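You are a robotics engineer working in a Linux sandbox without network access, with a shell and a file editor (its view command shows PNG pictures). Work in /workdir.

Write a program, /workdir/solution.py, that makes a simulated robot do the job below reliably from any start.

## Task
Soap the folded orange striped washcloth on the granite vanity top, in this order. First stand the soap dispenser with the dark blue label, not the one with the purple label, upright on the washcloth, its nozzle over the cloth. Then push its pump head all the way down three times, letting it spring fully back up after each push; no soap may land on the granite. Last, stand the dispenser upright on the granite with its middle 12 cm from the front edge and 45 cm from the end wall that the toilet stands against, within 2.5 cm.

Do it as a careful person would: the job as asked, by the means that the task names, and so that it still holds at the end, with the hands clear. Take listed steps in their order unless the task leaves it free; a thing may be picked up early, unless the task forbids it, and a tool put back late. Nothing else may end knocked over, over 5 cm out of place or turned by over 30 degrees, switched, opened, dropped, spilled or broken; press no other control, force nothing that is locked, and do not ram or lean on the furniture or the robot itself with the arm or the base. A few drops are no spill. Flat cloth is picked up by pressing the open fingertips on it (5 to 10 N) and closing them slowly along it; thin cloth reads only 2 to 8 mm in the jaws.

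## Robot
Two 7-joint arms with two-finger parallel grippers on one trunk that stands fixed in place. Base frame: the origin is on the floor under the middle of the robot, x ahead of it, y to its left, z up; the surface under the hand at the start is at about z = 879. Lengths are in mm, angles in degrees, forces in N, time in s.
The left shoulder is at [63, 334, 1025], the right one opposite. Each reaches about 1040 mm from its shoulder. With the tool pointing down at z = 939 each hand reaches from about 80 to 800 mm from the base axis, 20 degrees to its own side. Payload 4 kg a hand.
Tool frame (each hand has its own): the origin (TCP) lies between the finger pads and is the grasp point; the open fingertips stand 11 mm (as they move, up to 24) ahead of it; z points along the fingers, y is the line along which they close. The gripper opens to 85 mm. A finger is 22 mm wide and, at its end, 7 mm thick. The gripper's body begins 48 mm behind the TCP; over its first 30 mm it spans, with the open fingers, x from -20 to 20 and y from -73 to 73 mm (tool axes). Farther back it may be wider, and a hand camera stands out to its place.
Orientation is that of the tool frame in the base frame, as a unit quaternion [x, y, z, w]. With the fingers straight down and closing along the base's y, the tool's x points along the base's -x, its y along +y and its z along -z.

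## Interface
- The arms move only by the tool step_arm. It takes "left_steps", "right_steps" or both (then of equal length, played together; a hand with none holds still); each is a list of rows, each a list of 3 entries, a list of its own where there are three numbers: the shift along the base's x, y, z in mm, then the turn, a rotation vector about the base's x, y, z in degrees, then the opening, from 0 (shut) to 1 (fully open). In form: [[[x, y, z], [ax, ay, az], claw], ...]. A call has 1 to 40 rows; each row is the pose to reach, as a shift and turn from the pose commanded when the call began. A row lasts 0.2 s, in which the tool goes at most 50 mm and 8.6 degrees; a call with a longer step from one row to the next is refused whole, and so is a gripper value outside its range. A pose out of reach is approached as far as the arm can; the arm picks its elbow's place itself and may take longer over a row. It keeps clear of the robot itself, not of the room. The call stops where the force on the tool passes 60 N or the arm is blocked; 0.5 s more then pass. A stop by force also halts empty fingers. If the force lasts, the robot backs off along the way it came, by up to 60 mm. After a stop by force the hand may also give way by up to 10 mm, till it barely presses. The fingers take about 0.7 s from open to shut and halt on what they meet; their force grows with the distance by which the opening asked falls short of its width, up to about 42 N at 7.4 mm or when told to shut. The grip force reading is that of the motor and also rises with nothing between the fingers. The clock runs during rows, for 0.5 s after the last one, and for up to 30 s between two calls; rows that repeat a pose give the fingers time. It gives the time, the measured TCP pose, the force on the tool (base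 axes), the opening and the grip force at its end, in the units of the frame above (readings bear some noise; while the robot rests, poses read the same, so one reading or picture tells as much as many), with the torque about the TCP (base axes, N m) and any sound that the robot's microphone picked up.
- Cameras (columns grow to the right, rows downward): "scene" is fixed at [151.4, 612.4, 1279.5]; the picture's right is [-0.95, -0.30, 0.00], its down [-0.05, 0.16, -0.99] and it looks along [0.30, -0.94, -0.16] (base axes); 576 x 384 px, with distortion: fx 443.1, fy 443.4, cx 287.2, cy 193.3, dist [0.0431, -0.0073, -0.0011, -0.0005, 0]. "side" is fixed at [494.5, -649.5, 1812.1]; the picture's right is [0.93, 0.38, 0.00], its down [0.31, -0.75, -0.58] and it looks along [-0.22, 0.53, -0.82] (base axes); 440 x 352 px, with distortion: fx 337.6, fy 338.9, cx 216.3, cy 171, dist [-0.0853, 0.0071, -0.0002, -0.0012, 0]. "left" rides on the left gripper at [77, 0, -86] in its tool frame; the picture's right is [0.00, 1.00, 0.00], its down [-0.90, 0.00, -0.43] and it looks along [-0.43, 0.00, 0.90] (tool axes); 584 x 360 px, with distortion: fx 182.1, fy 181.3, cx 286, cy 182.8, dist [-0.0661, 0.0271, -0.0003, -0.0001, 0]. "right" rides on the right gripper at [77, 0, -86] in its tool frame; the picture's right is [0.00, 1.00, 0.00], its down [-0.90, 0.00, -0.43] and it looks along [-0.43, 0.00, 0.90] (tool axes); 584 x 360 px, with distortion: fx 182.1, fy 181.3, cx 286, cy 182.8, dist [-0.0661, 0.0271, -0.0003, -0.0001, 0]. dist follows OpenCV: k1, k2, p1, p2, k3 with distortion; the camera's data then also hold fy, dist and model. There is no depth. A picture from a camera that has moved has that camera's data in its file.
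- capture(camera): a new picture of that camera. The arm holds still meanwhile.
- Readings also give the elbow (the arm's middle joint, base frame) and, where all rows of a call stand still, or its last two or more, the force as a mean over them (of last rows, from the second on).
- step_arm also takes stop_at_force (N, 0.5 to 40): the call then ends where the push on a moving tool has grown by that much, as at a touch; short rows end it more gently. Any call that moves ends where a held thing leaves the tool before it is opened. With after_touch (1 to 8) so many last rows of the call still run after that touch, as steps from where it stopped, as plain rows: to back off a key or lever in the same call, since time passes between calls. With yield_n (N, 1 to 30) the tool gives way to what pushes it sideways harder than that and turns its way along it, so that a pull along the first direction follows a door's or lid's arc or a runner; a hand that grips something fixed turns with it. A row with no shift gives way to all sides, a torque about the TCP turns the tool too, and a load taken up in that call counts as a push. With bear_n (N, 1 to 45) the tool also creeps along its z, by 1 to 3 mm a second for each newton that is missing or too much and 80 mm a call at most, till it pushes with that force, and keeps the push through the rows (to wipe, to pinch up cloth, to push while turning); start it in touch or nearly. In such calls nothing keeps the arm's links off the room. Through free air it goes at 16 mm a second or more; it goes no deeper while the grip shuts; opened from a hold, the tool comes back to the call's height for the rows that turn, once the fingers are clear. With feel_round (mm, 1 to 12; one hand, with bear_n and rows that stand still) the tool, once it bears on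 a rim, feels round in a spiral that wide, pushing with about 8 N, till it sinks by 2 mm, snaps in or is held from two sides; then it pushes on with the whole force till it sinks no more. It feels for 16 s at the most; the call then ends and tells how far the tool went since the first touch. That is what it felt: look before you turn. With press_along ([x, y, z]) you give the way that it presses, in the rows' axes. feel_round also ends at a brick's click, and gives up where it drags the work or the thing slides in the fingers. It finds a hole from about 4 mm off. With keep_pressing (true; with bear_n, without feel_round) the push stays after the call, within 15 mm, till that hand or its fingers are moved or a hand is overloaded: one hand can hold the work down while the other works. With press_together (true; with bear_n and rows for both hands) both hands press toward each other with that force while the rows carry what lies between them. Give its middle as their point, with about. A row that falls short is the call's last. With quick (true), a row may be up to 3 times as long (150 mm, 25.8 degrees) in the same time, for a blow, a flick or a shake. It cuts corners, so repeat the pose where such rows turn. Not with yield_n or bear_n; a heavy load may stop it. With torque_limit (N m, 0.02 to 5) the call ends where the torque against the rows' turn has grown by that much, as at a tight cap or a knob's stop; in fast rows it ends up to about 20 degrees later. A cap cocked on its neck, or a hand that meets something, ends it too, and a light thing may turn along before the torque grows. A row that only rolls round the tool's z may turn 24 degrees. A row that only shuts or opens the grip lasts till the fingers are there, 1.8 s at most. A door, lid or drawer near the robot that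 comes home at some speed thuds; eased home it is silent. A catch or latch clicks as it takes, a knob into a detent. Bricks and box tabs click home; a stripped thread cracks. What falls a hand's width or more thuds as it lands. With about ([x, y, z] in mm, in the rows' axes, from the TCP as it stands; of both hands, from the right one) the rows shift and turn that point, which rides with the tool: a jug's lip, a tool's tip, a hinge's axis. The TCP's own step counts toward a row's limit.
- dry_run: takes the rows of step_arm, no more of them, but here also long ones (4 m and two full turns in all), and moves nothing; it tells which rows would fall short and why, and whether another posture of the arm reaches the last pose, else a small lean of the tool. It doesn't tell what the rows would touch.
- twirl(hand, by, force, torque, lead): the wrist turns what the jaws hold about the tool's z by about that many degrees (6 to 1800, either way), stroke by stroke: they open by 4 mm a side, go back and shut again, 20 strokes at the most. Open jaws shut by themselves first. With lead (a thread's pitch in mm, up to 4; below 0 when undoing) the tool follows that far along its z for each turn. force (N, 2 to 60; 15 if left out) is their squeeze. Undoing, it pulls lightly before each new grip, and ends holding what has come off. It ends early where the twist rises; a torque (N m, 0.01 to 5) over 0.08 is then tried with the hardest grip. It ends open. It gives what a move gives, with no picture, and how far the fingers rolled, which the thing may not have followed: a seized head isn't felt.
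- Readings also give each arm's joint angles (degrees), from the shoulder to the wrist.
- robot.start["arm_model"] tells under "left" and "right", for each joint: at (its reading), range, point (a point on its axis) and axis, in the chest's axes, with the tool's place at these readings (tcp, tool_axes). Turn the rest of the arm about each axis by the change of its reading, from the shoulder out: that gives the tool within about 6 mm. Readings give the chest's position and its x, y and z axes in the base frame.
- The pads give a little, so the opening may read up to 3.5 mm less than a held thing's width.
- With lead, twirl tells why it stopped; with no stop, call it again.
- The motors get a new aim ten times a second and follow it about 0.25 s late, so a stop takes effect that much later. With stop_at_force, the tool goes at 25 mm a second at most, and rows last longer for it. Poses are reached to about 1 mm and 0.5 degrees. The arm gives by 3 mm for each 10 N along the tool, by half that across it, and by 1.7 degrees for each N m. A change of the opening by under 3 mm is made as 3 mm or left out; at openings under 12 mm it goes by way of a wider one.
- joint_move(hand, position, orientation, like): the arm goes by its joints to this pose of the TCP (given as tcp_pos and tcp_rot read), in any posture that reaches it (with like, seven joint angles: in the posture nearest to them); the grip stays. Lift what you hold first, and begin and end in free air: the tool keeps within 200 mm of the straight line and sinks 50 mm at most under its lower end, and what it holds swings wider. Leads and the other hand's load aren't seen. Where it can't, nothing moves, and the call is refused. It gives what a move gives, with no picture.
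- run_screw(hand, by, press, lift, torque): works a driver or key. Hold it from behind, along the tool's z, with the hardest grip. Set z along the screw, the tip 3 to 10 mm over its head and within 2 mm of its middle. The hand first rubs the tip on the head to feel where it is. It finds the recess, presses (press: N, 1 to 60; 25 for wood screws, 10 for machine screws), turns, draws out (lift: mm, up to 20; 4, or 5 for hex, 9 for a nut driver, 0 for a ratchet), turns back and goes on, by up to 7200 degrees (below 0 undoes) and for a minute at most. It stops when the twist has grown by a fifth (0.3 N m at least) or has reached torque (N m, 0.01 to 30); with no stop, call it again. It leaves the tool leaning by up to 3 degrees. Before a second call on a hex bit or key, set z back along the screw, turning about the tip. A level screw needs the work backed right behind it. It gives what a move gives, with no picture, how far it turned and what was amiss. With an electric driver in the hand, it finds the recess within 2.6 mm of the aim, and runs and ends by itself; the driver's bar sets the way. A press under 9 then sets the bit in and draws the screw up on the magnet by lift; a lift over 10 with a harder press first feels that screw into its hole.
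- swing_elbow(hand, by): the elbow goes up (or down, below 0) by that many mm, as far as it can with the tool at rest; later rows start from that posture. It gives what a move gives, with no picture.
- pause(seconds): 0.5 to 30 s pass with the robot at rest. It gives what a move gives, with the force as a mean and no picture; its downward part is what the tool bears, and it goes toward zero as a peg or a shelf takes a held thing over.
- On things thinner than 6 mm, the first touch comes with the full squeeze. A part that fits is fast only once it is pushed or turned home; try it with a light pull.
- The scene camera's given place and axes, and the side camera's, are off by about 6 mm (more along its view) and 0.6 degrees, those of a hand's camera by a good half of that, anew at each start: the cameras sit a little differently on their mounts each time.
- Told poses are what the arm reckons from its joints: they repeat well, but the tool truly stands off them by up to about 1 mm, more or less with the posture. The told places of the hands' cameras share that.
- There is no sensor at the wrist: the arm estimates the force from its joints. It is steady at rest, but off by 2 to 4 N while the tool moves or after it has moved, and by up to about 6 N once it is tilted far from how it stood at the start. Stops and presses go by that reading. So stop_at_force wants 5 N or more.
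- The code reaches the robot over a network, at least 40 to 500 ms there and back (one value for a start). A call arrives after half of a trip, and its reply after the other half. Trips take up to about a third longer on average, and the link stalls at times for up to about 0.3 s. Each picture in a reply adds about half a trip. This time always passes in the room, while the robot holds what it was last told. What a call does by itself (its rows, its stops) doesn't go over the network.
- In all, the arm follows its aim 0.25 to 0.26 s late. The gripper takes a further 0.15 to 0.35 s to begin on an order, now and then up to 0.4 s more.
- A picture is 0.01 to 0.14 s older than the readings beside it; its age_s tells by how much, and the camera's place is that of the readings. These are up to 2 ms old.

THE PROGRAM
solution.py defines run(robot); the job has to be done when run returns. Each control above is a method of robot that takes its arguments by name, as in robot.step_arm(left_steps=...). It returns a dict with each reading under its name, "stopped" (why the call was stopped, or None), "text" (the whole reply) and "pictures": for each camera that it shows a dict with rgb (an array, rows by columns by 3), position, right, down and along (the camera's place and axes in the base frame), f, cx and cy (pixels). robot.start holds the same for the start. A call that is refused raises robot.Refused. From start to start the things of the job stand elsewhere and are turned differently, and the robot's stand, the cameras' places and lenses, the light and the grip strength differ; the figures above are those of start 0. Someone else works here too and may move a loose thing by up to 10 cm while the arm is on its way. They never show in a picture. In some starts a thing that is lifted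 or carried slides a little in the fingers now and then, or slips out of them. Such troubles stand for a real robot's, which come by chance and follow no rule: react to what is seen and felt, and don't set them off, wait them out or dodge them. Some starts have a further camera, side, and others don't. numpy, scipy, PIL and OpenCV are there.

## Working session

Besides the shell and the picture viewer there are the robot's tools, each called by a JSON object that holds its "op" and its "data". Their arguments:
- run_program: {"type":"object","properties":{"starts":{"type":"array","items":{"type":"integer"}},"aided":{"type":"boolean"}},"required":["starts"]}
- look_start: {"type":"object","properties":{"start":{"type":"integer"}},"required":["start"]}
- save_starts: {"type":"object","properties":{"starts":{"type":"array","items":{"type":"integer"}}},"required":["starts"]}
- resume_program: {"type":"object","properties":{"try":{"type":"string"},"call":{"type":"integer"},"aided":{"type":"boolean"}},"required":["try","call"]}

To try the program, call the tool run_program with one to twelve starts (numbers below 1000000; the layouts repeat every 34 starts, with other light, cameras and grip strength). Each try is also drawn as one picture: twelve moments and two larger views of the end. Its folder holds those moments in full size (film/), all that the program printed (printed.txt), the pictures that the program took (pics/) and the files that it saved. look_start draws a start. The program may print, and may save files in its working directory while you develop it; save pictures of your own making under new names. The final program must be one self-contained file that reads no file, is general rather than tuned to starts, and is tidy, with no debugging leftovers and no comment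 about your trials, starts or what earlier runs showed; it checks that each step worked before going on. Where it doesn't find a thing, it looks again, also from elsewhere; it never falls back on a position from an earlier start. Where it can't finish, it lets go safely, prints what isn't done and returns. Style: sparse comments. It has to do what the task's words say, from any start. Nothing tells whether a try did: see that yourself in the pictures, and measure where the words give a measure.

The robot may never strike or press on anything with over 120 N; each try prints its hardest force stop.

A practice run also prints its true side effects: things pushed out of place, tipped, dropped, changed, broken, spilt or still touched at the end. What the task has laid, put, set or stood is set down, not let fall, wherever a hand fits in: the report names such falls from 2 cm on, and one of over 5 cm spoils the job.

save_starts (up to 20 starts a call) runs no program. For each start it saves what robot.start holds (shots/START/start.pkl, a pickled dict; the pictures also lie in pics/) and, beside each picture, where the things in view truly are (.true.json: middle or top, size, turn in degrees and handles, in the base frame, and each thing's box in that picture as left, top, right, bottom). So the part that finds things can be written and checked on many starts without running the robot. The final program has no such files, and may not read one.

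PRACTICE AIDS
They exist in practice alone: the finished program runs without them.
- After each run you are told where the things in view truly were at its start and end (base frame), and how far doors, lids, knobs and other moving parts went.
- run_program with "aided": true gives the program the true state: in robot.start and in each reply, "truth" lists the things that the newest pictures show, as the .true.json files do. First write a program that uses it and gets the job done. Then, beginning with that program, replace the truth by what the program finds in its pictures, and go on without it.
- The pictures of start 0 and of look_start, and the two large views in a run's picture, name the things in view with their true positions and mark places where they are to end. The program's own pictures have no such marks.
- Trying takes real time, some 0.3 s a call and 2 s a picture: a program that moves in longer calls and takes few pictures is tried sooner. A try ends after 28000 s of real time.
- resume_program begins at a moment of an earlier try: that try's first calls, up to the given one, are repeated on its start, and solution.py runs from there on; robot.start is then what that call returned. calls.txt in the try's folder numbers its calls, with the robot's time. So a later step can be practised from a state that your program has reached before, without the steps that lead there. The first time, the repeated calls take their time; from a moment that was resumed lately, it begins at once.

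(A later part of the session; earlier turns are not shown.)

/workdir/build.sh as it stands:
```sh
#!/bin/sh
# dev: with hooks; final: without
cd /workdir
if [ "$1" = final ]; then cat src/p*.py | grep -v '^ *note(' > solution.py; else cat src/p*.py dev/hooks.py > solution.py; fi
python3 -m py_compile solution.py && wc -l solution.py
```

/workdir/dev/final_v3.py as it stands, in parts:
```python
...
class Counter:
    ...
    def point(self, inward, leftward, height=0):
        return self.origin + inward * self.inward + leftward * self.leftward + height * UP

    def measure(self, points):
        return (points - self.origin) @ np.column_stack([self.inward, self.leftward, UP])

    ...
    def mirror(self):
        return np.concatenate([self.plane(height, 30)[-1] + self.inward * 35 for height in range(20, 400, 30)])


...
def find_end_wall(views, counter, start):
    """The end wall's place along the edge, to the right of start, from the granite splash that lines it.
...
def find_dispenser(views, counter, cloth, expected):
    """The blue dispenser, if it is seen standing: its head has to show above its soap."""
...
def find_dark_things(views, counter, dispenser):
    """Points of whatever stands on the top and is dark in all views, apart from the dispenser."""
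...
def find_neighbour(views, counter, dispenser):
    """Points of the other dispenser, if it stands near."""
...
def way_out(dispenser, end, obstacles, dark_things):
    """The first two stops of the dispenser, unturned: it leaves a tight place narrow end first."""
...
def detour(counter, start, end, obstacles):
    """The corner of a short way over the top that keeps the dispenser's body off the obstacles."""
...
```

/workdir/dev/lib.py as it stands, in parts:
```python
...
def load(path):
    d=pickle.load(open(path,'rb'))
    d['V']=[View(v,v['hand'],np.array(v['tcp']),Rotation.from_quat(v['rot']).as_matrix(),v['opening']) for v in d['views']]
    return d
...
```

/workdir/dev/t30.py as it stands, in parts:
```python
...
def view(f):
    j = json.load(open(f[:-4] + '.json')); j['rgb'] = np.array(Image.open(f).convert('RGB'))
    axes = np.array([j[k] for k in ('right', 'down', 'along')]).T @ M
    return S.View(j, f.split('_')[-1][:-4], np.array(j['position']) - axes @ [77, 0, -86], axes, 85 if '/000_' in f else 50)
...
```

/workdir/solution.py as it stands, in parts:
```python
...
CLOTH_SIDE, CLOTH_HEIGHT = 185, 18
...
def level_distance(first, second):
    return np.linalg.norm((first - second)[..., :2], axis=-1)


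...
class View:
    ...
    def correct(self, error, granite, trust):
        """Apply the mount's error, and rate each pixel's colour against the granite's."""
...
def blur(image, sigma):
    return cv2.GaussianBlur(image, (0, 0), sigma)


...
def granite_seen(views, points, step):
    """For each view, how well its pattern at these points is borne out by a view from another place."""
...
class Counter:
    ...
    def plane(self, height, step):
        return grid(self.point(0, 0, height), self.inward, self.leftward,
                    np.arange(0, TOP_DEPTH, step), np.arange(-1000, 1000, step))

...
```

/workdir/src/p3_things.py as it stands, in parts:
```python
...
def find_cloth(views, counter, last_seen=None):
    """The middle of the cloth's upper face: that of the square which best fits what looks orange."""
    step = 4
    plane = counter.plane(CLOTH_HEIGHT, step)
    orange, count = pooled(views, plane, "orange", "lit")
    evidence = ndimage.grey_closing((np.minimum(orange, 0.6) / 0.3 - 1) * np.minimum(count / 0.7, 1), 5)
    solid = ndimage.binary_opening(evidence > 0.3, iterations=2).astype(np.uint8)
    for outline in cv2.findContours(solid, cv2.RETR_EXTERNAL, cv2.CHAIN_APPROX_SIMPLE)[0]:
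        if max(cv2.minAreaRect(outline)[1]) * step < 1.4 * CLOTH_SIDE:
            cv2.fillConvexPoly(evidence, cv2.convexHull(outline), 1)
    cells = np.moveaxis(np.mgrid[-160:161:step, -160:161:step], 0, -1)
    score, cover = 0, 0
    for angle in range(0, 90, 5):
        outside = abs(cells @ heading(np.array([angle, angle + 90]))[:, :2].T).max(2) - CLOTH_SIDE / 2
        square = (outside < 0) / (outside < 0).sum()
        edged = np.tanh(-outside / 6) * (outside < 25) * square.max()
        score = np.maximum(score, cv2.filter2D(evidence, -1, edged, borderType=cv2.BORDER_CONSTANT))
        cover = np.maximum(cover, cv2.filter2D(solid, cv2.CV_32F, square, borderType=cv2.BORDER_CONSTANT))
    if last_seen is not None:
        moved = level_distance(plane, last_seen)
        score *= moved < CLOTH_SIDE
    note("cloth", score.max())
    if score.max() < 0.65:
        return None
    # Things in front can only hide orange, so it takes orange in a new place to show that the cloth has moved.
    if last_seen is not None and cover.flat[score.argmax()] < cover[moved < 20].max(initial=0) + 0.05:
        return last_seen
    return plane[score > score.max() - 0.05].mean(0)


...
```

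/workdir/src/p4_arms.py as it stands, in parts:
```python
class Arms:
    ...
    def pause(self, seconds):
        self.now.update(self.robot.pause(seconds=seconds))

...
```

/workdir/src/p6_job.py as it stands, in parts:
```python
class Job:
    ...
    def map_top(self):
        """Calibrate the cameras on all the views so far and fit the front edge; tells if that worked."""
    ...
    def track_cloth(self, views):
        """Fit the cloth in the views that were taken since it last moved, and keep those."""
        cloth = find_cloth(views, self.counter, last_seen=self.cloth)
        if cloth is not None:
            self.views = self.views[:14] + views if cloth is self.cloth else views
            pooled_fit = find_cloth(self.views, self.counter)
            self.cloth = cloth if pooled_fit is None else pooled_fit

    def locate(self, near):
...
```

```bash
cd /workdir && python - <<'EOF'
def sub(p, old, new):
    s = open(p).read(); assert s.count(old) == 1, (p, old, s.count(old)); open(p, 'w').write(s.replace(old, new))
p = 'src/p3_things.py'
sub(p, '''    if last_seen is not None:
        moved = level_distance(plane, last_seen)
''', '''    if last_seen is None:
        # The walls at the top's ends may look orange too, but have no granite round them.
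        granite = granite_seen(views, counter.plane(0, step), step).max(0) > 0.7
        score *= blur(granite.astype(np.float32), 100 / step) > 0.35
    else:
        moved = level_distance(plane, last_seen)
''')
sub(p, '''    return plane[score > score.max() - 0.05].mean(0)
''', '''    best = plane.reshape(-1, 3)[score.argmax()]
    return plane[(score > score.max() - 0.05) & (level_distance(plane, best) < CLOTH_SIDE / 2)].mean(0)
''')
sub('src/p6_job.py', '''            pooled_fit = find_cloth(self.views, self.counter)
            self.cloth = cloth if pooled_fit is None else pooled_fit
''', '''            finer = find_cloth(self.views, self.counter)
            self.cloth = finer if finer is not None and level_distance(finer, cloth) < CLOTH_SIDE / 2 else cloth
''')
EOF
./build.sh final && cat dev/t26.py && cat > dev/t36.py <<'EOF'
"""First find and tracking of the cloth, replayed from the pictures of whole runs."""
import sys, glob, json, os, time
sys.path.insert(0, '/workdir'); sys.path.insert(0, '/workdir/dev')
import numpy as np
from multiprocessing import Pool
import solution as S
from t30 import view
def replay(r):
    fs = sorted(glob.glob(r + '/pics/*_left.png') + glob.glob(r + '/pics/*_right.png'))
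    n = int(r.split('start')[1]) % 34
    true = np.array({0: (335, -123), 3: (783, 44), 6: (335, -123), 7: (335, -123), 8: (385, -123)}.get(n, (335, -73)) + (897,), float)
    job = S.Job.__new__(S.Job); job.views = [view(f) for f in fs[:4]]; job.top, job.cameras = S.TOP_GUESS, None
    job.map_top(); job.cloth = S.find_cloth(job.views, job.counter)
    if job.cloth is None: return r, 'NONE'
    errs = [S.level_distance(job.cloth, true)]
    pairs = [i for i in range(4, len(fs) - 1) if 'left' in fs[i] and 'right' in fs[i + 1]]
    job.views = [view(f) for f in fs[:pairs[0] + 2]]; job.map_top(); t = time.process_time()
    for i in pairs[1:14]:
        vs = [view(f) for f in fs[i:i + 2]]
        for v in vs: v.correct(*job.cameras[v.hand])
        job.track_cloth(vs); errs.append(S.level_distance(job.cloth, true))
    return r, f'{errs[0]:.0f}/{max(errs[1:]):.0f} {(time.process_time() - t) / (len(errs) - 1):.1f}s'
if __name__ == '__main__':
    runs = sorted(sum((glob.glob(f'/workdir/runs/{a}*') for a in sys.argv[1:]), []))
    for r, o in Pool(2).imap(replay, runs): print(r.split('start')[1], o, end=' | ', flush=True)
EOF
time python dev/t36.py 033_ 036_ 037_ 038_ 039_
```

```text
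1040 solution.py
exec(open('/workdir/dev/lib.py').read())
# replay of cloth finding and tracking; argument: runs
rows=[]
for r in sorted(sum((glob.glob(f'runs/{p}/views.pkl') for p in sys.argv[1:]),[])):
    r=r[:-10]; d=loadrun(r); V,raw,C=d['V'],d['views'],d['C']
    if 'orange washcloth' not in raw[0]['truth'] or raw[0]['t']: continue
    true=np.array(raw[0]['truth']['orange washcloth']['centre'])
    pairs=[i for i in range(len(V)-1) if raw[i]['hand']=='left' and raw[i+1]['hand']=='right' and raw[i]['t']==raw[i+1]['t']]
    n=[i for i in pairs if i+2 in pairs and raw[i]['t']==raw[i+2]['t']][0]+4
    err=lambda c: 999 if c is None else int(level_distance(c,true))
    first=find_cloth(V[:4],C); s1=NOTES[-1][1]; cloth=find_cloth(V[:n],C)
    later=[i for i in pairs if i>=n-2 and (raw[i]['truth']['orange washcloth']['centre'][2]>880) and max(raw[i]['opening'],raw[i+1]['opening'])>5 and min(raw[i]['opening'],raw[i+1]['opening'])>5][:6]
    false=[]; 
    for i in later:
        c=find_cloth(V[i:i+2],C,cloth)
        if c is not None and c is not cloth: false.append((i,err(c)))
    res=[]
    for dist in (35,60,100):
        ok=0
        for a in (20,110,200,290):
            c=cloth+dist*heading(a)
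            for i in later[1:4]:
                k=find_cloth(V[i:i+2],C,c); c=c if k is None else k
            ok+=err(c)<25
        res.append(ok)
    print(r[5:],f'first {err(first)} {s1:.2f} pooled {err(cloth)} false {false} recovered {res}',flush=True)
1020 4/4 0.4s | 1021 2/2 0.4s | 1022 3/3 0.4s | 1023 11/7 0.4s | 1024 3/3 0.4s | 1025 3/3 0.4s | 1026 3/2 0.4s | 1027 3/4 0.4s | 1028 3/4 0.4s | 1029 3/3 0.4s | 1057 8/5 0.4s | 1058 2/4 0.4s | 2040 3/3 0.4s | 2041 2/2 0.4s | 2042 3/3 0.4s | 2043 9/7 0.4s | 2044 2/3 0.4s | 2045 5/4 0.4s | 2046 2/3 0.4s | 2047 3/4 0.4s | 2048 1/2 0.4s | 2049 2/2 0.4s | 2077 7/5 0.4s | 2078 3/4 0.3s | 2040 3/2 0.4s | 2043 9/7 0.4s | 2044 2/3 0.4s | 
real	1m34.702s
user	3m0.780s
sys	0m0.713s
```

```bash
cd /workdir && timeout 550 python dev/t26.py '01*' '02*' '03[0-2]*' 2>&1 | awk '{n++; if ($3>14 || $6>12 || $8!="[]") print; if($3>a)a=$3; if($6>b)b=$6} END{print n, "runs; worst first", a, "pooled", b}' | cut -c1-140 | tail -15; ./build.sh final; cp solution.py dev/final_v3.py; md5sum solution.py
```

```text
Traceback (most recent call last):
  File "/workdir/dev/t26.py", line 5, in <module>
    r=r[:-10]; d=loadrun(r); V,raw,C=d['V'],d['views'],d['C']
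                 ~~~~~~~^^^
  File "<string>", line 17, in loadrun
KeyError: 'cameras'
6 runs; worst first recent pooled loadrun
1040 solution.py
aefe98fb591cc3e88a7a92ae8b3247c1  solution.py
```

{"op": "run_program", "data": {"starts": [2078,3060,3061,3062,3063,3064]}}

```text
start 2078: the program ran to its end; ended at 94 s after 73 calls; force stops 0; side effects: soap blue tipped; soap blue was dropped, not set down; picture: runs/040_start2078/film.png
truly, at the start (base frame, mm): blue soap bottle middle [682.0, 176.0, 961.0], turned -145.0 degrees; orange washcloth middle [335.0, -73.0, 890.0], its own corners [[425.0, 29.0, 882.0], [409.0, 32.0, 887.0], [409.0, 35.0, 893.0], [426.0, 13.0, 897.0]], 27% lying open; blue soap pump middle [678.0, 181.0, 1072.0], slid to -0.0 (shut 0.0, open 13.0); vanity top top [390.0, -330.0, 879.0], turned 180.0 degrees; wipes tub lid middle [457.0, 727.0, 1094.0], turned to -0.0 degrees (shut 0.0, open 120.0); bathroom spray trigger middle [544.0, 618.0, 1087.0], turned to -0.0 degrees (shut 0.0, open 22.0); wipes tub middle [458.0, 727.0, 984.0], turned -80.0 degrees; bathroom spray middle [563.0, 650.0, 1009.0], turned -30.0 degrees; glass spray trigger middle [662.0, 664.0, 1115.0], turned to -0.0 degrees (shut 0.0, open 22.0); tall plastic cup middle [615.0, -26.0, 963.0], turned -125.0 degrees
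truly, at the end (base frame, mm): blue soap bottle middle [470.0, 372.0, 757.0], turned -72.0 degrees; orange washcloth middle [335.0, -73.0, 890.0], its own corners [[425.0, 29.0, 882.0], [409.0, 32.0, 887.0], [409.0, 35.0, 893.0], [426.0, 13.0, 897.0]], 27% lying open; blue soap pump middle [534.0, 462.0, 770.0], slid to -0.0 (shut 0.0, open 13.0); vanity top top [390.0, -330.0, 879.0], turned 180.0 degrees; bathroom spray trigger middle [544.0, 618.0, 1087.0], turned to -0.0 degrees (shut 0.0, open 22.0); wipes tub lid middle [457.0, 727.0, 1094.0], turned to -0.0 degrees (shut 0.0, open 120.0)
truly, parts that move: blue soap pump slides from 0 (shut) to 13 (open) mm: -0 at the start, -0 to -0 on the way, -0 at the end; wipes tub lid turns from 0 (shut) to 120 (open) degrees: -0 at the start, -0 to -0 on the way, -0 at the end; bathroom spray trigger turns from 0 (shut) to 22 (open) degrees: -0 at the start, -0 to -0 on the way, -0 at the end; glass spray trigger turns from 0 (shut) to 22 (open) degrees: -0 at the start, -0 to -0 on the way, -0 at the end; lilac soap pump slides from 0 (shut) to 13 (open) mm: -0 at the start, -0 to -0 on the way, -0 at the end; cold faucet handle turns from 0 (shut) to 75 (open) degrees: 0.1 at the start, -0 to 0.1 on the way, 0 at the end; hot faucet handle turns from 0 (shut) to 75 (open) degrees: 0 at the start, 0 to 0 on the way, 0 at the end; sink drain lift rod slides from 0 (shut) to 24 (open) mm: -0 at the start, -0 to 8.5 on the way, 8.5 at the end
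Trying again: the right hand did not get where it was sent (stopped in row 2 (right hand): the held thing left the tool; the commanded pose is now the measured one).
Stopped: the blue dispenser was not seen standing. Not done: stand the dispenser on the cloth; push the pump three times; stand it at its place.

start 3060: the program ran to its end; ended at 162 s after 131 calls; force stops 0; side effects: none; picture: runs/040_start3060/film.png
truly, at the start (base frame, mm): blue soap bottle middle [429.0, 40.0, 961.0], turned -145.0 degrees; orange washcloth middle [335.0, -123.0, 890.0], its own corners [[425.0, -21.0, 882.0], [409.0, -18.0, 887.0], [409.0, -15.0, 893.0], [426.0, -37.0, 897.0]], 27% lying open; blue soap pump middle [424.0, 46.0, 1072.0], slid to -0.0 (shut 0.0, open 13.0); vanity top top [390.0, -380.0, 879.0], turned 180.0 degrees; lilac soap pump middle [684.0, 29.0, 1044.0], slid to -0.0 (shut 0.0, open 13.0); tall plastic cup middle [615.0, -76.0, 963.0], turned -125.0 degrees; mini hair clip jaw middle [500.0, -90.0, 884.0], turned to -0.0 degrees (shut 0.0, open 55.0); lilac soap bottle middle [690.0, 24.0, 947.0], turned -130.0 degrees
truly, at the end (base frame, mm): blue soap bottle middle [353.0, -350.0, 961.0], turned -162.0 degrees; orange washcloth middle [335.0, -123.0, 890.0], its own corners [[425.0, -21.0, 882.0], [409.0, -18.0, 887.0], [409.0, -15.0, 893.0], [426.0, -38.0, 897.0]], 27% lying open; blue soap pump middle [350.0, -343.0, 1072.0], slid to -0.0 (shut 0.0, open 13.0); vanity top top [390.0, -380.0, 879.0], turned 180.0 degrees; paper towel roll middle [534.0, -564.0, 1023.0], turned 180.0 degrees; paper towel stand middle [534.0, -564.0, 1040.0], turned -145.0 degrees; lilac soap pump middle [684.0, 29.0,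 1044.0], slid to -0.0 (shut 0.0, open 13.0); mini hair clip jaw middle [465.0, -42.0, 884.0], turned to -0.0 degrees (shut 0.0, open 55.0); cold faucet handle middle [677.0, 212.0, 944.0], turned to 0.0 degrees (shut 0.0, open 75.0)
truly, parts that move: blue soap pump slides from 0 (shut) to 13 (open) mm: -0 at the start, -0 to 13 on the way, -0 at the end; lilac soap pump slides from 0 (shut) to 13 (open) mm: -0 at the start, -0 to -0 on the way, -0 at the end; mini hair clip jaw turns from 0 (shut) to 55 (open) degrees: -0 at the start, -0 to -0 on the way, -0 at the end; bathroom spray trigger turns from 0 (shut) to 22 (open) degrees: -0 at the start, -0 to -0 on the way, -0 at the end; hot faucet handle turns from 0 (shut) to 75 (open) degrees: 0 at the start, 0 to 0 on the way, 0 at the end; cold faucet handle turns from 0 (shut) to 75 (open) degrees: 0 at the start, 0 to 0 on the way, 0 at the end; glass spray trigger turns from 0 (shut) to 22 (open) degrees: -0 at the start, -0 to -0 on the way, -0 at the end; wipes tub lid turns from 0 (shut) to 120 (open) degrees: -0 at the start, -0 to -0 on the way, -0 at the end
Done: the cloth is soaped and the dispenser stands at its place.

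start 3061: the program ran to its end; ended at 170 s after 128 calls; force stops 0; side effects: none; picture: runs/040_start3061/film.png
truly, at the start (base frame, mm): blue soap bottle middle [458.0, 87.0, 961.0], turned -145.0 degrees; orange washcloth middle [335.0, -73.0, 890.0], its own corners [[425.0, 29.0, 882.0], [409.0, 32.0, 887.0], [409.0, 35.0, 893.0], [426.0, 13.0, 897.0]], 27% lying open; blue soap pump middle [454.0, 93.0, 1072.0], slid to -0.0 (shut 0.0, open 13.0); vanity top top [390.0, -330.0, 879.0], turned 180.0 degrees; lilac soap pump middle [684.0, 79.0, 1044.0], slid to -0.0 (shut 0.0, open 13.0); tall plastic cup middle [615.0, -26.0, 963.0], turned -125.0 degrees; lilac soap bottle middle [690.0, 74.0, 947.0], turned -130.0 degrees
truly, at the end (base frame, mm): blue soap bottle middle [353.0, -298.0, 961.0], turned -144.0 degrees; orange washcloth middle [335.0, -73.0, 890.0], its own corners [[425.0, 29.0, 882.0], [409.0, 32.0, 887.0], [409.0, 35.0, 893.0], [426.0, 12.0, 897.0]], 27% lying open; blue soap pump middle [348.0, -292.0, 1072.0], slid to -0.0 (shut 0.0, open 13.0); vanity top top [390.0, -330.0, 879.0], turned 180.0 degrees; paper towel roll middle [534.0, -514.0, 1023.0], turned 180.0 degrees; paper towel stand middle [534.0, -514.0, 1040.0], turned -145.0 degrees; lilac soap pump middle [684.0, 79.0, 1044.0], slid to -0.0 (shut 0.0, open 13.0); mini hair clip jaw middle [465.0, 8.0, 884.0], turned to -0.0 degrees (shut 0.0, open 55.0)
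truly, parts that move: blue soap pump slides from 0 (shut) to 13 (open) mm: -0 at the start, -0 to 13 on the way, -0 at the end; lilac soap pump slides from 0 (shut) to 13 (open) mm: -0 at the start, -0 to -0 on the way, -0 at the end; cold faucet handle turns from 0 (shut) to 75 (open) degrees: 0 at the start, 0 to 0 on the way, 0 at the end; bathroom spray trigger turns from 0 (shut) to 22 (open) degrees: -0 at the start, -0 to -0 on the way, -0 at the end; hot faucet handle turns from 0 (shut) to 75 (open) degrees: 0 at the start, 0 to 0 on the way, 0 at the end; sink drain lift rod slides from 0 (shut) to 24 (open) mm: -0 at the start, -0 to -0 on the way, -0 at the end; wipes tub lid turns from 0 (shut) to 120 (open) degrees: -0 at the start, -0 to -0 on the way, -0 at the end; glass spray trigger turns from 0 (shut) to 22 (open) degrees: -0 at the start, -0 to -0 on the way, -0 at the end
Done: the cloth is soaped and the dispenser stands at its place.

start 3062: the program ran to its end; ended at 208 s after 145 calls; force stops 0; side effects: none; picture: runs/040_start3062/film.png
truly, at the start (base frame, mm): blue soap bottle middle [633.0, 210.0, 961.0], turned -144.0 degrees; orange washcloth middle [335.0, -73.0, 890.0], its own corners [[425.0, 29.0, 882.0], [409.0, 32.0, 887.0], [409.0, 35.0, 893.0], [426.0, 13.0, 897.0]], 27% lying open; blue soap pump middle [628.0, 217.0, 1072.0], slid to -0.0 (shut 0.0, open 13.0); vanity top top [390.0, -330.0, 879.0], turned 180.0 degrees; tall plastic cup middle [615.0, -26.0, 963.0], turned -125.0 degrees; lilac soap pump middle [684.0, 79.0, 1044.0], slid to -0.0 (shut 0.0, open 13.0)
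truly, at the end (base frame, mm): blue soap bottle middle [350.0, -301.0, 961.0], turned -150.0 degrees; orange washcloth middle [335.0, -73.0, 890.0], its own corners [[425.0, 29.0, 882.0], [409.0, 32.0, 887.0], [409.0, 35.0, 893.0], [425.0, 12.0, 897.0]], 27% lying open; blue soap pump middle [346.0, -294.0, 1072.0], slid to -0.0 (shut 0.0, open 13.0); vanity top top [390.0, -330.0, 879.0], turned 180.0 degrees; paper towel roll middle [534.0, -514.0, 1023.0], turned 180.0 degrees; paper towel stand middle [534.0, -514.0, 1040.0], turned -145.0 degrees; lilac soap pump middle [684.0, 79.0, 1044.0], slid to -0.0 (shut 0.0, open 13.0)
truly, parts that move: blue soap pump slides from 0 (shut) to 13 (open) mm: -0 at the start, -0 to 13 on the way, -0 at the end; lilac soap pump slides from 0 (shut) to 13 (open) mm: -0 at the start, -0 to -0 on the way, -0 at the end; cold faucet handle turns from 0 (shut) to 75 (open) degrees: -0 at the start, -0 to -0 on the way, -0 at the end; bathroom spray trigger turns from 0 (shut) to 22 (open) degrees: -0 at the start, -0 to -0 on the way, -0 at the end; hot faucet handle turns from 0 (shut) to 75 (open) degrees: 0 at the start, 0 to 0 on the way, 0 at the end; sink drain lift rod slides from 0 (shut) to 24 (open) mm: -0 at the start, -0 to -0 on the way, -0 at the end; wipes tub lid turns from 0 (shut) to 120 (open) degrees: -0 at the start, -0 to -0 on the way, -0 at the end; glass spray trigger turns from 0 (shut) to 22 (open) degrees: -0 at the start, -0 to -0 on the way, -0 at the end
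Done: the cloth is soaped and the dispenser stands at its place.

start 3063: the program ran to its end; ended at 170 s after 132 calls; force stops 0; side effects: none; picture: runs/040_start3063/film.png
truly, at the start (base frame, mm): blue soap bottle middle [770.0, 251.0, 961.0], turned -100.0 degrees; orange washcloth middle [783.0, 44.0, 890.0], its own corners [[775.0, 180.0, 882.0], [761.0, 171.0, 887.0], [759.0, 173.0, 893.0], [787.0, 169.0, 897.0]], 27% lying open; blue soap pump middle [762.0, 253.0, 1072.0], slid to -0.0 (shut 0.0, open 13.0); vanity top top [1004.0, -99.0, 879.0], turned -135.0 degrees
truly, at the end (base frame, mm): blue soap bottle middle [953.0, -100.0, 961.0], turned -175.0 degrees; orange washcloth middle [783.0, 44.0, 890.0], its own corners [[775.0, 180.0, 882.0], [761.0, 171.0, 887.0], [759.0, 172.0, 893.0], [787.0, 169.0, 897.0]], 27% lying open; blue soap pump middle [952.0, -92.0, 1072.0], slid to -0.0 (shut 0.0, open 13.0); vanity top top [1004.0, -99.0, 879.0], turned -135.0 degrees; lilac soap pump middle [923.0, 398.0, 1044.0], slid to -0.0 (shut 0.0, open 13.0); cold faucet handle middle [788.0, 523.0, 944.0], turned to 0.0 degrees (shut 0.0, open 75.0); paper towel roll middle [1236.0, -127.0, 1023.0], turned -135.0 degrees; tall plastic cup middle [948.0, 275.0, 963.0], turned -80.0 degrees; sink drain lift rod middle [766.0, 591.0, 951.0], slid to -0.0 (shut 0.0, open 24.0); lilac soap bottle middle [930.0, 399.0, 947.0], turned -85.0 degrees; hot faucet handle middle [698.0, 613.0, 944.0], turned to 0.0 degrees (shut 0.0, open 75.0); paper towel stand middle [1236.0, -127.0, 1040.0], turned -100.0 degrees
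truly, parts that move: blue soap pump slides from 0 (shut) to 13 (open) mm: -0 at the start, -0 to 10.8 on the way, -0 at the end; bathroom spray trigger turns from 0 (shut) to 22 (open) degrees: -0 at the start, -0 to -0 on the way, -0 at the end; hot faucet handle turns from 0 (shut) to 75 (open) degrees: 0 at the start, 0 to 0 on the way, 0 at the end; glass spray trigger turns from 0 (shut) to 22 (open) degrees: -0 at the start, -0 to -0 on the way, -0 at the end; wipes tub lid turns from 0 (shut) to 120 (open) degrees: -0 at the start, -0 to -0 on the way, -0 at the end; cold faucet handle turns from 0 (shut) to 75 (open) degrees: 0 at the start, 0 to 0 on the way, 0 at the end; sink drain lift rod slides from 0 (shut) to 24 (open) mm: -0 at the start, -0 to -0 on the way, -0 at the end; lilac soap pump slides from 0 (shut) to 13 (open) mm: -0 at the start, -0 to -0 on the way, -0 at the end
Done: the cloth is soaped and the dispenser stands at its place.

start 3064: the program ran to its end; ended at 170 s after 145 calls; force stops 0; side effects: none; picture: runs/040_start3064/film.png
truly, at the start (base frame, mm): blue soap bottle middle [682.0, 176.0, 961.0], turned -145.0 degrees; orange washcloth middle [335.0, -73.0, 890.0], its own corners [[425.0, 29.0, 882.0], [409.0, 32.0, 887.0], [409.0, 35.0, 893.0], [426.0, 13.0, 897.0]], 27% lying open; blue soap pump middle [678.0, 181.0, 1072.0], slid to -0.0 (shut 0.0, open 13.0); vanity top top [390.0, -330.0, 879.0], turned 180.0 degrees; tall plastic cup middle [615.0, -26.0, 963.0], turned -125.0 degrees; lilac soap pump middle [684.0, 79.0, 1044.0], slid to -0.0 (shut 0.0, open 13.0)
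truly, at the end (base frame, mm): blue soap bottle middle [352.0, -301.0, 961.0], turned -148.0 degrees; orange washcloth middle [335.0, -73.0, 890.0], its own corners [[425.0, 29.0, 882.0], [409.0, 32.0, 887.0], [409.0, 35.0, 893.0], [426.0, 12.0, 897.0]], 27% lying open; blue soap pump middle [348.0, -294.0, 1072.0], slid to -0.0 (shut 0.0, open 13.0); vanity top top [390.0, -330.0, 879.0], turned 180.0 degrees; paper towel roll middle [534.0, -514.0, 1023.0], turned 180.0 degrees; paper towel stand middle [534.0, -514.0, 1040.0], turned -145.0 degrees; lilac soap pump middle [684.0, 79.0, 1044.0], slid to -0.0 (shut 0.0, open 13.0); cold faucet handle middle [677.0, 262.0, 944.0], turned to 0.1 degrees (shut 0.0, open 75.0)
truly, parts that move: blue soap pump slides from 0 (shut) to 13 (open) mm: -0 at the start, -0 to 13 on the way, -0 at the end; lilac soap pump slides from 0 (shut) to 13 (open) mm: -0 at the start, -0 to -0 on the way, -0 at the end; cold faucet handle turns from 0 (shut) to 75 (open) degrees: 0.1 at the start, 0.1 to 0.1 on the way, 0.1 at the end; bathroom spray trigger turns from 0 (shut) to 22 (open) degrees: -0 at the start, -0 to -0 on the way, -0 at the end; hot faucet handle turns from 0 (shut) to 75 (open) degrees: 0 at the start, 0 to 0 on the way, 0 at the end; sink drain lift rod slides from 0 (shut) to 24 (open) mm: -0 at the start, -0 to -0 on the way, -0 at the end; bathroom outlet reset button slides from 0 (shut) to 3 (open) mm: -0 at the start, -0 to -0 on the way, -0 at the end; glass spray trigger turns from 0 (shut) to 22 (open) degrees: -0 at the start, -0 to -0 on the way, -0 at the end
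Done: the cloth is soaped and the dispenser stands at its place.
```

```bash
cd /workdir && sed -n 22,52p runs/040_start2078/calls.txt | awk '{printf "%s:%s %s | ", $1, $2, $4}'; python - <<'EOF'
import glob, json
from PIL import Image, ImageDraw
r = 'runs/040_start2078'
fs = sorted(glob.glob(r + '/pics/*_right.png') + glob.glob(r + '/pics/*_left.png'))
print([f.split('/')[-1][:5] for f in fs])
right = [f for f in fs[10:] if 'right' in f][:8]
film = sorted(glob.glob(r + '/film/*.png')); print(film)
sheet = Image.new('RGB', (1600, 2 * 260 + 300))
for k, f in enumerate(right):
    im = Image.open(f).convert('RGB').crop((86, 20, 486, 280))
    p = json.load(open(f[:-4] + '.json'))['position']
    ImageDraw.Draw(im).text((2, 2), f.split('/')[-1][:5] + ' ' + ' '.join('%.0f' % v for v in p), fill='red')
    sheet.paste(im, (k % 4 * 400, k // 4 * 260))
for k, f in enumerate(film[5:9]):
    im = Image.open(f).convert('RGB'); w, h = im.size
    im = im.crop((0, int(h * .15), int(w * .64), int(h * .87))).resize((400, 300), Image.LANCZOS)
    ImageDraw.Draw(im).text((2, 2), f.split('_')[-1], fill='red')
    sheet.paste(im, (k * 400, 520))
sheet.save('pics/s2078.png')
EOF
```

```text
22:40.9 step_arm | 23:41.1 dry_run | 24:43.6 step_arm | 25:44.7 step_arm | 26:44.9 capture | 27:45.2 capture | 28:47.7 step_arm | 29:49.7 step_arm | 30:51.2 step_arm | 31:51.4 capture | 32:53.2 step_arm | 33:53.5 capture | 34:55.0 step_arm | 35:55.2 capture | 36:56.6 step_arm | 37:56.9 capture | 38:58.7 step_arm | 39:60.4 step_arm | 40:62.4 step_arm | 41:62.6 capture | 42:63.0 capture | 43:63.5 dry_run | 44:65.0 step_arm | 45:65.2 dry_run | 46:67.8 step_arm | 47:68.0 capture | 48:68.4 capture | 49:69.4 dry_run | 50:72.5 step_arm | 51:73.6 step_arm | 52:73.8 capture | ['000_l', '000_r', '007_l', '008_r',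 '012_r', '015_r', '021_l', '022_r', '023_l', '025_r', '032_l', '033_r', '038_r', '040_r', '043_r', '045_r', '050_l', '051_r', '057_l', '058_r', '063_l', '064_r', '071_l', '072_r', '078_l', '079_r', '085_l', '086_r']
['runs/040_start2078/film/00_0s.png', 'runs/040_start2078/film/01_8s.png', 'runs/040_start2078/film/02_23s.png', 'runs/040_start2078/film/03_29s.png', 'runs/040_start2078/film/04_36s.png', 'runs/040_start2078/film/05_50s.png', 'runs/040_start2078/film/06_55s.png', 'runs/040_start2078/film/07_68s.png', 'runs/040_start2078/film/08_74s.png', 'runs/040_start2078/film/09_80s.png', 'runs/040_start2078/film/10_92s.png', 'runs/040_start2078/film/11_94s.png']
```

View /workdir/pics/s2078.png

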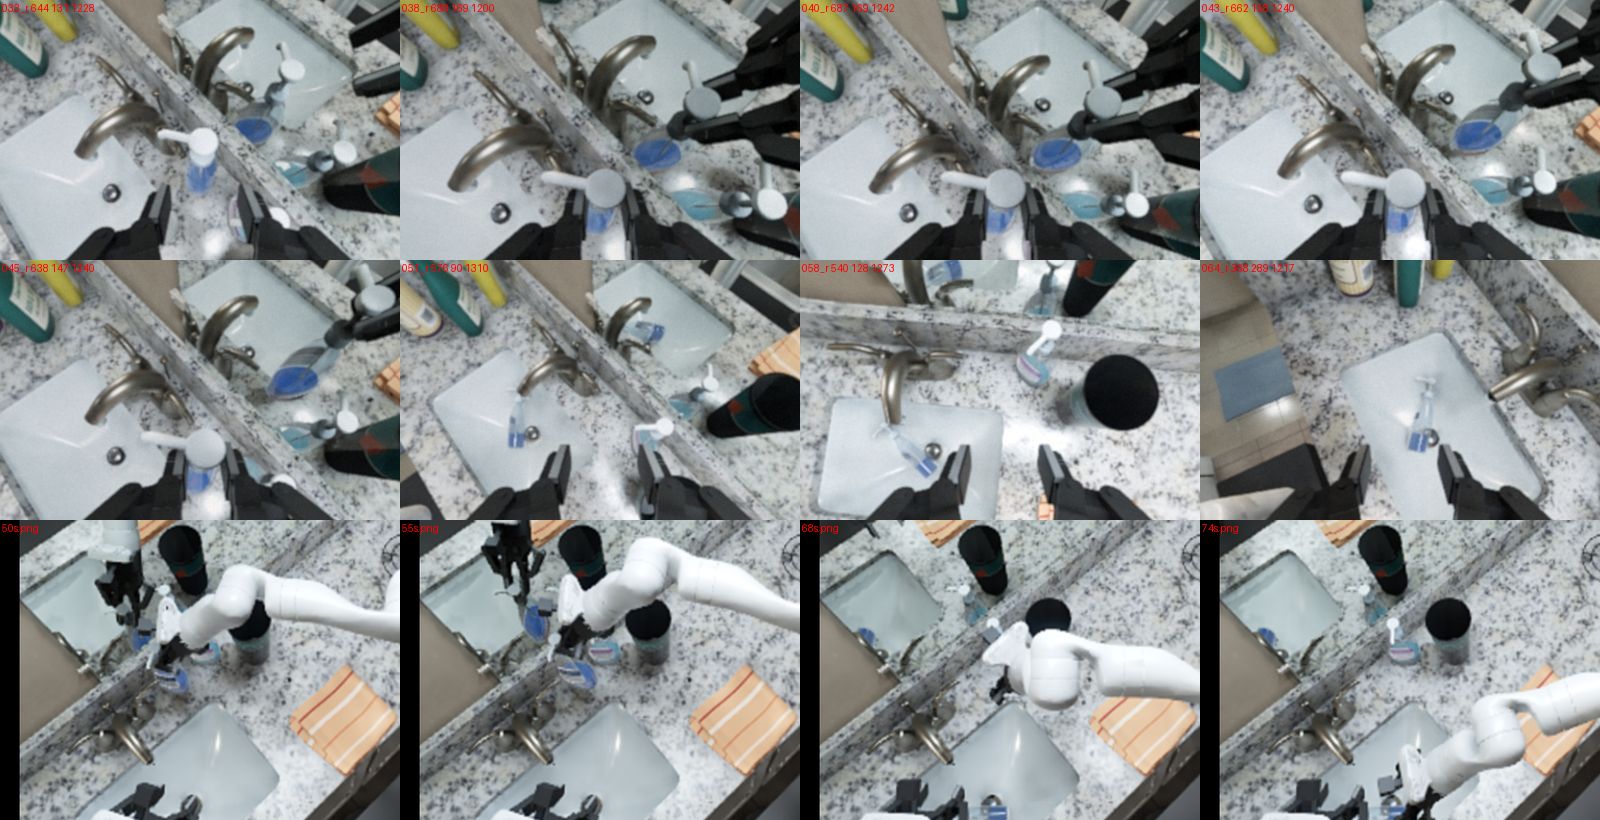

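```bash
cd /workdir && python - <<'EOF'
import glob
for r, name in (('040_start2078', '038_right'), ('038_start2078', '154_right'), ('033_start1022', '167_right')):
    fs = [f.split('/')[-1][:-4] for f in sorted(glob.glob(f'runs/{r}/pics/*.png')) if '/000_' not in f]
    caps = [l.split()[0] for l in open(f'runs/{r}/calls.txt') if 'capture' in l]
    print(r, name, 'call', caps[fs.index(name)], len(fs), len(caps))
EOF
grep -H "!! slide" runs/0[12]*/log.txt runs/03*/log.txt | awk -F'[:\\[,]' '{ if ($5 < -12 || $5 > 12) print }' | sed 's/runs.//; s/.log.txt:!! slide//' | tr '\n' '|' | cut -c1-1800
cat > solution.py <<'EOF'
import numpy as np
from scipy.spatial.transform import Rotation
def run(robot):
    def show(tag, r):
        for t in r.get("truth") or []:
            if t["name"] == "blue soap bottle":
                print(tag, t["centre"], "tilt", t["tilt"], end=" ")
        print("tcp", r["right_tcp_pos"], r["right_force"], r["right_opening"])
    r = robot.pause(seconds=0.5); show("held", r)
    z = Rotation.from_quat(r["right_tcp_rot"]).as_matrix()[:, 2]
    show("open", robot.step_arm(right_steps=[[[0, 0, 0], [0, 0, 0], 50 / 85]]))
    show("back", robot.step_arm(right_steps=[[(-z * 15 * k).tolist(), [0, 0, 0], 50 / 85] for k in range(1, 7)]))
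EOF
```

```text
040_start2078 038_right call 31 26 26
038_start2078 154_right call 130 52 52
033_start1022 167_right call 139 61 61
017_start78 [-1.0, 2.0, -38.0, -14.0, 1.0]|019_start207 [-14.0, 36.0, -18.0, 9.0, 22.0]|032_start140 [-1.0, 5.0, -38.0, -11.0, 8.0]|
```

{"op": "resume_program", "data": {"try": "040_start2078", "call": 31, "aided": true}}

```text
start 2078: the program ran to its end; ended at 56 s after 3 calls; force stops 0; side effects: none; picture: runs/041_start2078/film.png
truly, at the start (base frame, mm): blue soap bottle middle [682.0, 176.0, 961.0], turned -145.0 degrees; orange washcloth middle [335.0, -73.0, 890.0], its own corners [[425.0, 29.0, 882.0], [409.0, 32.0, 887.0], [409.0, 35.0, 893.0], [426.0, 13.0, 897.0]], 27% lying open; blue soap pump middle [678.0, 181.0, 1072.0], slid to -0.0 (shut 0.0, open 13.0); vanity top top [390.0, -330.0, 879.0], turned 180.0 degrees; wipes tub lid middle [457.0, 727.0, 1094.0], turned to -0.0 degrees (shut 0.0, open 120.0); bathroom spray trigger middle [544.0, 618.0, 1087.0], turned to -0.0 degrees (shut 0.0, open 22.0); wipes tub middle [458.0, 727.0, 984.0], turned -80.0 degrees; bathroom spray middle [563.0, 650.0, 1009.0], turned -30.0 degrees; glass spray trigger middle [662.0, 664.0, 1115.0], turned to -0.0 degrees (shut 0.0, open 22.0); tall plastic cup middle [615.0, -26.0, 963.0], turned -125.0 degrees
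truly, at the end (base frame, mm): blue soap bottle middle [684.0, 177.0, 961.0], turned -148.0 degrees; orange washcloth middle [335.0, -73.0, 890.0], its own corners [[425.0, 29.0, 882.0], [409.0, 32.0, 887.0], [409.0, 35.0, 893.0], [426.0, 13.0, 897.0]], 27% lying open; blue soap pump middle [680.0, 183.0, 1072.0], slid to -0.0 (shut 0.0, open 13.0); vanity top top [390.0, -330.0, 879.0], turned 180.0 degrees; lilac soap pump middle [684.0, 79.0, 1044.0], slid to -0.0 (shut 0.0, open 13.0); lilac soap bottle middle [690.0, 74.0, 947.0], turned -130.0 degrees; tall plastic cup middle [615.0, -26.0, 963.0], turned -125.0 degrees; cold faucet handle middle [677.0, 262.0, 944.0], turned to 0.2 degrees (shut 0.0, open 75.0); sink drain lift rod middle [709.0, 326.0, 951.0], slid to -0.0 (shut 0.0, open 24.0); hot faucet handle middle [678.0, 390.0, 944.0], turned to 0.0 degrees (shut 0.0, open 75.0); bathroom spray trigger middle [544.0, 618.0, 1087.0], turned to -0.0 degrees (shut 0.0, open 22.0); wipes tub lid middle [457.0, 727.0, 1094.0], turned to -0.0 degrees (shut 0.0, open 120.0)
truly, parts that move: blue soap pump slides from 0 (shut) to 13 (open) mm: -0 at the start, -0 to -0 on the way, -0 at the end; wipes tub lid turns from 0 (shut) to 120 (open) degrees: -0 at the start, -0 to -0 on the way, -0 at the end; bathroom spray trigger turns from 0 (shut) to 22 (open) degrees: -0 at the start, -0 to -0 on the way, -0 at the end; glass spray trigger turns from 0 (shut) to 22 (open) degrees: -0 at the start, -0 to -0 on the way, -0 at the end; lilac soap pump slides from 0 (shut) to 13 (open) mm: -0 at the start, -0 to -0 on the way, -0 at the end; cold faucet handle turns from 0 (shut) to 75 (open) degrees: 0.1 at the start, 0.1 to 0.2 on the way, 0.2 at the end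; hot faucet handle turns from 0 (shut) to 75 (open) degrees: 0 at the start, 0 to 0 on the way, 0 at the end; sink drain lift rod slides from 0 (shut) to 24 (open) mm: -0 at the start, -0 to -0 on the way, -0 at the end
held [687.0, 173.0, 972.0] tilt 5 tcp [684.6, 165.6, 1083.6] [-1.4, -0.3, -1.9] 26.4
open [688.0, 179.0, 963.0] tilt 3 tcp [684.6, 165.6, 1083.9] [-2.5, 0.2, -0.6] 49.9
back [684.0, 177.0, 961.0] tilt 0 tcp [647.2, 121.4, 1152.8] [-0.5, -0.2, -0.6] 49.9
```

{"op": "resume_program", "data": {"try": "038_start2078", "call": 130, "aided": true}}

```text
start 2078: the program ran to its end; ended at 170 s after 3 calls; force stops 0; side effects: none; picture: runs/042_start2078/film.png
truly, at the start (base frame, mm): blue soap bottle middle [682.0, 176.0, 961.0], turned -145.0 degrees; orange washcloth middle [335.0, -73.0, 890.0], its own corners [[425.0, 29.0, 882.0], [409.0, 32.0, 887.0], [409.0, 35.0, 893.0], [426.0, 13.0, 897.0]], 27% lying open; blue soap pump middle [678.0, 181.0, 1072.0], slid to -0.0 (shut 0.0, open 13.0); vanity top top [390.0, -330.0, 879.0], turned 180.0 degrees; wipes tub lid middle [457.0, 727.0, 1094.0], turned to -0.0 degrees (shut 0.0, open 120.0); bathroom spray trigger middle [544.0, 618.0, 1087.0], turned to -0.0 degrees (shut 0.0, open 22.0); wipes tub middle [458.0, 727.0, 984.0], turned -80.0 degrees; bathroom spray middle [563.0, 650.0, 1009.0], turned -30.0 degrees; glass spray trigger middle [662.0, 664.0, 1115.0], turned to -0.0 degrees (shut 0.0, open 22.0); tall plastic cup middle [615.0, -26.0, 963.0], turned -125.0 degrees
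truly, at the end (base frame, mm): blue soap bottle middle [333.0, -261.0, 961.0], turned -164.0 degrees; orange washcloth middle [335.0, -73.0, 890.0], its own corners [[425.0, 29.0, 882.0], [409.0, 32.0, 887.0], [409.0, 35.0, 893.0], [426.0, 12.0, 897.0]], 27% lying open; blue soap pump middle [331.0, -253.0, 1072.0], slid to -0.0 (shut 0.0, open 13.0); vanity top top [390.0, -330.0, 879.0], turned 180.0 degrees; paper towel roll middle [534.0, -514.0, 1023.0], turned 180.0 degrees; paper towel stand middle [534.0, -514.0, 1040.0], turned -145.0 degrees; lilac soap pump middle [684.0, 79.0, 1044.0], slid to -0.0 (shut 0.0, open 13.0); bathroom outlet test button middle [306.0, -743.0, 1146.0], slid to -0.0 (shut 0.0, open 3.0); bathroom outlet reset button middle [289.0, -743.0, 1146.0], slid to -0.0 (shut 0.0, open 3.0); cold faucet handle middle [677.0, 262.0, 944.0], turned to 0.1 degrees (shut 0.0, open 75.0)
truly, parts that move: blue soap pump slides from 0 (shut) to 13 (open) mm: -0 at the start, -0 to 13 on the way, -0 at the end; wipes tub lid turns from 0 (shut) to 120 (open) degrees: -0 at the start, -0 to -0 on the way, -0 at the end; bathroom spray trigger turns from 0 (shut) to 22 (open) degrees: -0 at the start, -0 to -0 on the way, -0 at the end; glass spray trigger turns from 0 (shut) to 22 (open) degrees: -0 at the start, -0 to -0 on the way, -0 at the end; lilac soap pump slides from 0 (shut) to 13 (open) mm: -0 at the start, -0 to -0 on the way, -0 at the end; cold faucet handle turns from 0 (shut) to 75 (open) degrees: 0.1 at the start, 0.1 to 0.1 on the way, 0.1 at the end; hot faucet handle turns from 0 (shut) to 75 (open) degrees: 0 at the start, 0 to 0 on the way, 0 at the end; sink drain lift rod slides from 0 (shut) to 24 (open) mm: -0 at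 the start, -0 to -0 on the way, -0 at the end
held [344.0, -260.0, 969.0] tilt 8 tcp [345.0, -263.9, 1083.7] [-1.3, 1.6, -2.0] 27.2
open [341.0, -255.0, 964.0] tilt 6 tcp [345.0, -263.9, 1083.8] [-1.3, 1.6, -0.9] 49.9
back [333.0, -261.0, 961.0] tilt 0 tcp [305.7, -306.3, 1153.3] [-0.3, -0.1, -2.3] 49.9
```

{"op": "resume_program", "data": {"try": "033_start1022", "call": 139, "aided": true}}

```text
start 1022: the program ran to its end; ended at 223 s after 3 calls; force stops 0; side effects: none; picture: runs/043_start1022/film.png
truly, at the start (base frame, mm): blue soap bottle middle [633.0, 210.0, 961.0], turned -144.0 degrees; orange washcloth middle [335.0, -73.0, 890.0], its own corners [[425.0, 29.0, 882.0], [409.0, 32.0, 887.0], [409.0, 35.0, 893.0], [426.0, 13.0, 897.0]], 27% lying open; blue soap pump middle [628.0, 217.0, 1072.0], slid to -0.0 (shut 0.0, open 13.0); vanity top top [390.0, -330.0, 879.0], turned 180.0 degrees; tall plastic cup middle [615.0, -26.0, 963.0], turned -125.0 degrees; lilac soap pump middle [684.0, 79.0, 1044.0], slid to -0.0 (shut 0.0, open 13.0)
truly, at the end (base frame, mm): blue soap bottle middle [349.0, -252.0, 961.0], turned -158.0 degrees; orange washcloth middle [335.0, -73.0, 890.0], its own corners [[425.0, 29.0, 882.0], [409.0, 32.0, 887.0], [409.0, 35.0, 893.0], [426.0, 12.0, 897.0]], 27% lying open; blue soap pump middle [346.0, -244.0, 1072.0], slid to -0.0 (shut 0.0, open 13.0); vanity top top [390.0, -330.0, 879.0], turned 180.0 degrees; paper towel roll middle [534.0, -514.0, 1023.0], turned 180.0 degrees; paper towel stand middle [534.0, -514.0, 1040.0], turned -145.0 degrees; lilac soap pump middle [684.0, 79.0, 1044.0], slid to -0.0 (shut 0.0, open 13.0)
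truly, parts that move: blue soap pump slides from 0 (shut) to 13 (open) mm: -0 at the start, -0 to 13 on the way, -0 at the end; lilac soap pump slides from 0 (shut) to 13 (open) mm: -0 at the start, -0 to -0 on the way, -0 at the end; cold faucet handle turns from 0 (shut) to 75 (open) degrees: -0 at the start, -0 to -0 on the way, -0 at the end; bathroom spray trigger turns from 0 (shut) to 22 (open) degrees: -0 at the start, -0 to -0 on the way, -0 at the end; hot faucet handle turns from 0 (shut) to 75 (open) degrees: 0 at the start, 0 to 0 on the way, 0 at the end; sink drain lift rod slides from 0 (shut) to 24 (open) mm: -0 at the start, -0 to -0 on the way, -0 at the end; wipes tub lid turns from 0 (shut) to 120 (open) degrees: -0 at the start, -0 to -0 on the way, -0 at the end; glass spray trigger turns from 0 (shut) to 22 (open) degrees: -0 at the start, -0 to -0 on the way, -0 at the end
held [356.0, -257.0, 971.0] tilt 6 tcp [354.6, -272.6, 1088.6] [0.5, 0.0, -1.6] 27.1
open [353.0, -252.0, 962.0] tilt 2 tcp [354.6, -272.6, 1088.8] [-0.5, 0.3, -0.2] 50.4
back [349.0, -252.0, 961.0] tilt 0 tcp [314.6, -314.6, 1157.9] [0.6, -1.4, -1.8] 50.4
```

```bash
cd /workdir && cp solution.py dev/release_test.py && ./build.sh final && cat rig.sh | head -40
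```

```text
1040 solution.py
#!/bin/sh
cd /workdir; (cat src/p*.py dev/hooks.py; echo "_SRC, _PLAN = '/workdir/runs/$1', $2"; cat dev/rig.py) > solution.py; python3 -m py_compile solution.py
```

```bash
cd /workdir && md5sum solution.py dev/final_v3.py && grep -ho " at [0-9]*N max" runs/0*/printed.txt | awk '{print $2+0}' | sort -n | uniq -c | awk '{printf "%sN×%s ", $2, $1}'; cat > dev/t37.py <<'EOF'
"""Granite map of the survey, with the carried path drawn in."""
import sys, glob, json, pickle, os
sys.path.insert(0, '/workdir'); sys.path.insert(0, '/workdir/dev')
import numpy as np, cv2
from multiprocessing import Pool
import solution as S
from t30 import view, M
def survey(r):
    if os.path.exists(r + '/survey2.pkl'): return pickle.load(open(r + '/survey2.pkl', 'rb'))
    fs = sorted(glob.glob(r + '/pics/*_left.png') + glob.glob(r + '/pics/*_right.png'))
    n = np.array([json.load(open(f[:-4] + '.json'))['position'] for f in fs])
    k = next(i for i in range(2, len(n)) if 'left' in fs[i] and abs(n[i:i + 2] - n[i + 2:i + 4]).max() < 1)
    job = S.Job.__new__(S.Job); job.views = [view(f) for f in fs[:k + 2]]; job.top, job.cameras = S.TOP_GUESS, None
    job.map_top(); job.map_top(); C = job.counter
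    cloth = S.find_cloth(job.views, C); wall = S.find_end_wall(job.views, C, C.measure(cloth)[1])
    d = S.find_dispenser(job.views[-2:], C, cloth, None)
    out = dict(counter=C, cloth=cloth, goal=C.point(120, wall + 450), dispenser=d, dark=S.find_dark_things(job.views, C, d),
               neighbour=S.find_neighbour(job.views, C, d), seen=S.granite_seen(job.views, C.plane(0, 4), 4).max(0))
    pickle.dump(out, open(r + '/survey2.pkl', 'wb')); return out
def draw(o, mask):
    C = o['counter']; im = np.dstack([mask * 200] * 3).astype(np.uint8)
    obstacles = np.concatenate([C.mirror(), o['dark'], o['neighbour']])
    cell = lambda p: tuple(((C.measure(p)[1::-1] + [1000, 0]) / 4).astype(int).tolist())
    a, b = S.way_out(o['dispenser'], o['cloth'], obstacles, o['dark']); c = S.detour(C, b, o['cloth'], obstacles)
    cv2.polylines(im, [np.array([cell(p) for p in (a, b, c, o['cloth'], o['goal'])])], False, (0, 0, 255), 1)
    for p in (a, b): cv2.circle(im, cell(p), 9, (0, 160, 0), 1)
    j = cell(o['cloth'])[0]
    return cv2.resize(im[::-1, j - 75:j + 115][:, ::-1], None, fx=2, fy=2, interpolation=cv2.INTER_NEAREST)
if __name__ == '__main__':
    runs = sorted(sum((glob.glob(f'/workdir/runs/{a}*') for a in sys.argv[1:]), []))[:12]
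    ims = [draw(o, (o['seen'] > 0.7) * 1.0) for o in Pool(2).map(survey, runs)]
    cv2.imwrite('/workdir/pics/a.png', np.vstack([np.hstack(ims[i:i + 4]) for i in range(0, 12, 4)]))
EOF
python dev/t37.py 037_ 038_
```

```text
aefe98fb591cc3e88a7a92ae8b3247c1  solution.py
aefe98fb591cc3e88a7a92ae8b3247c1  dev/final_v3.py
0N×4 15N×1 16N×2 18N×4 19N×1 20N×4 21N×1 22N×1 23N×3 24N×4 25N×1 26N×4 27N×3 28N×2 29N×3 30N×2 31N×1 32N×3 34N×1 35N×1 
```

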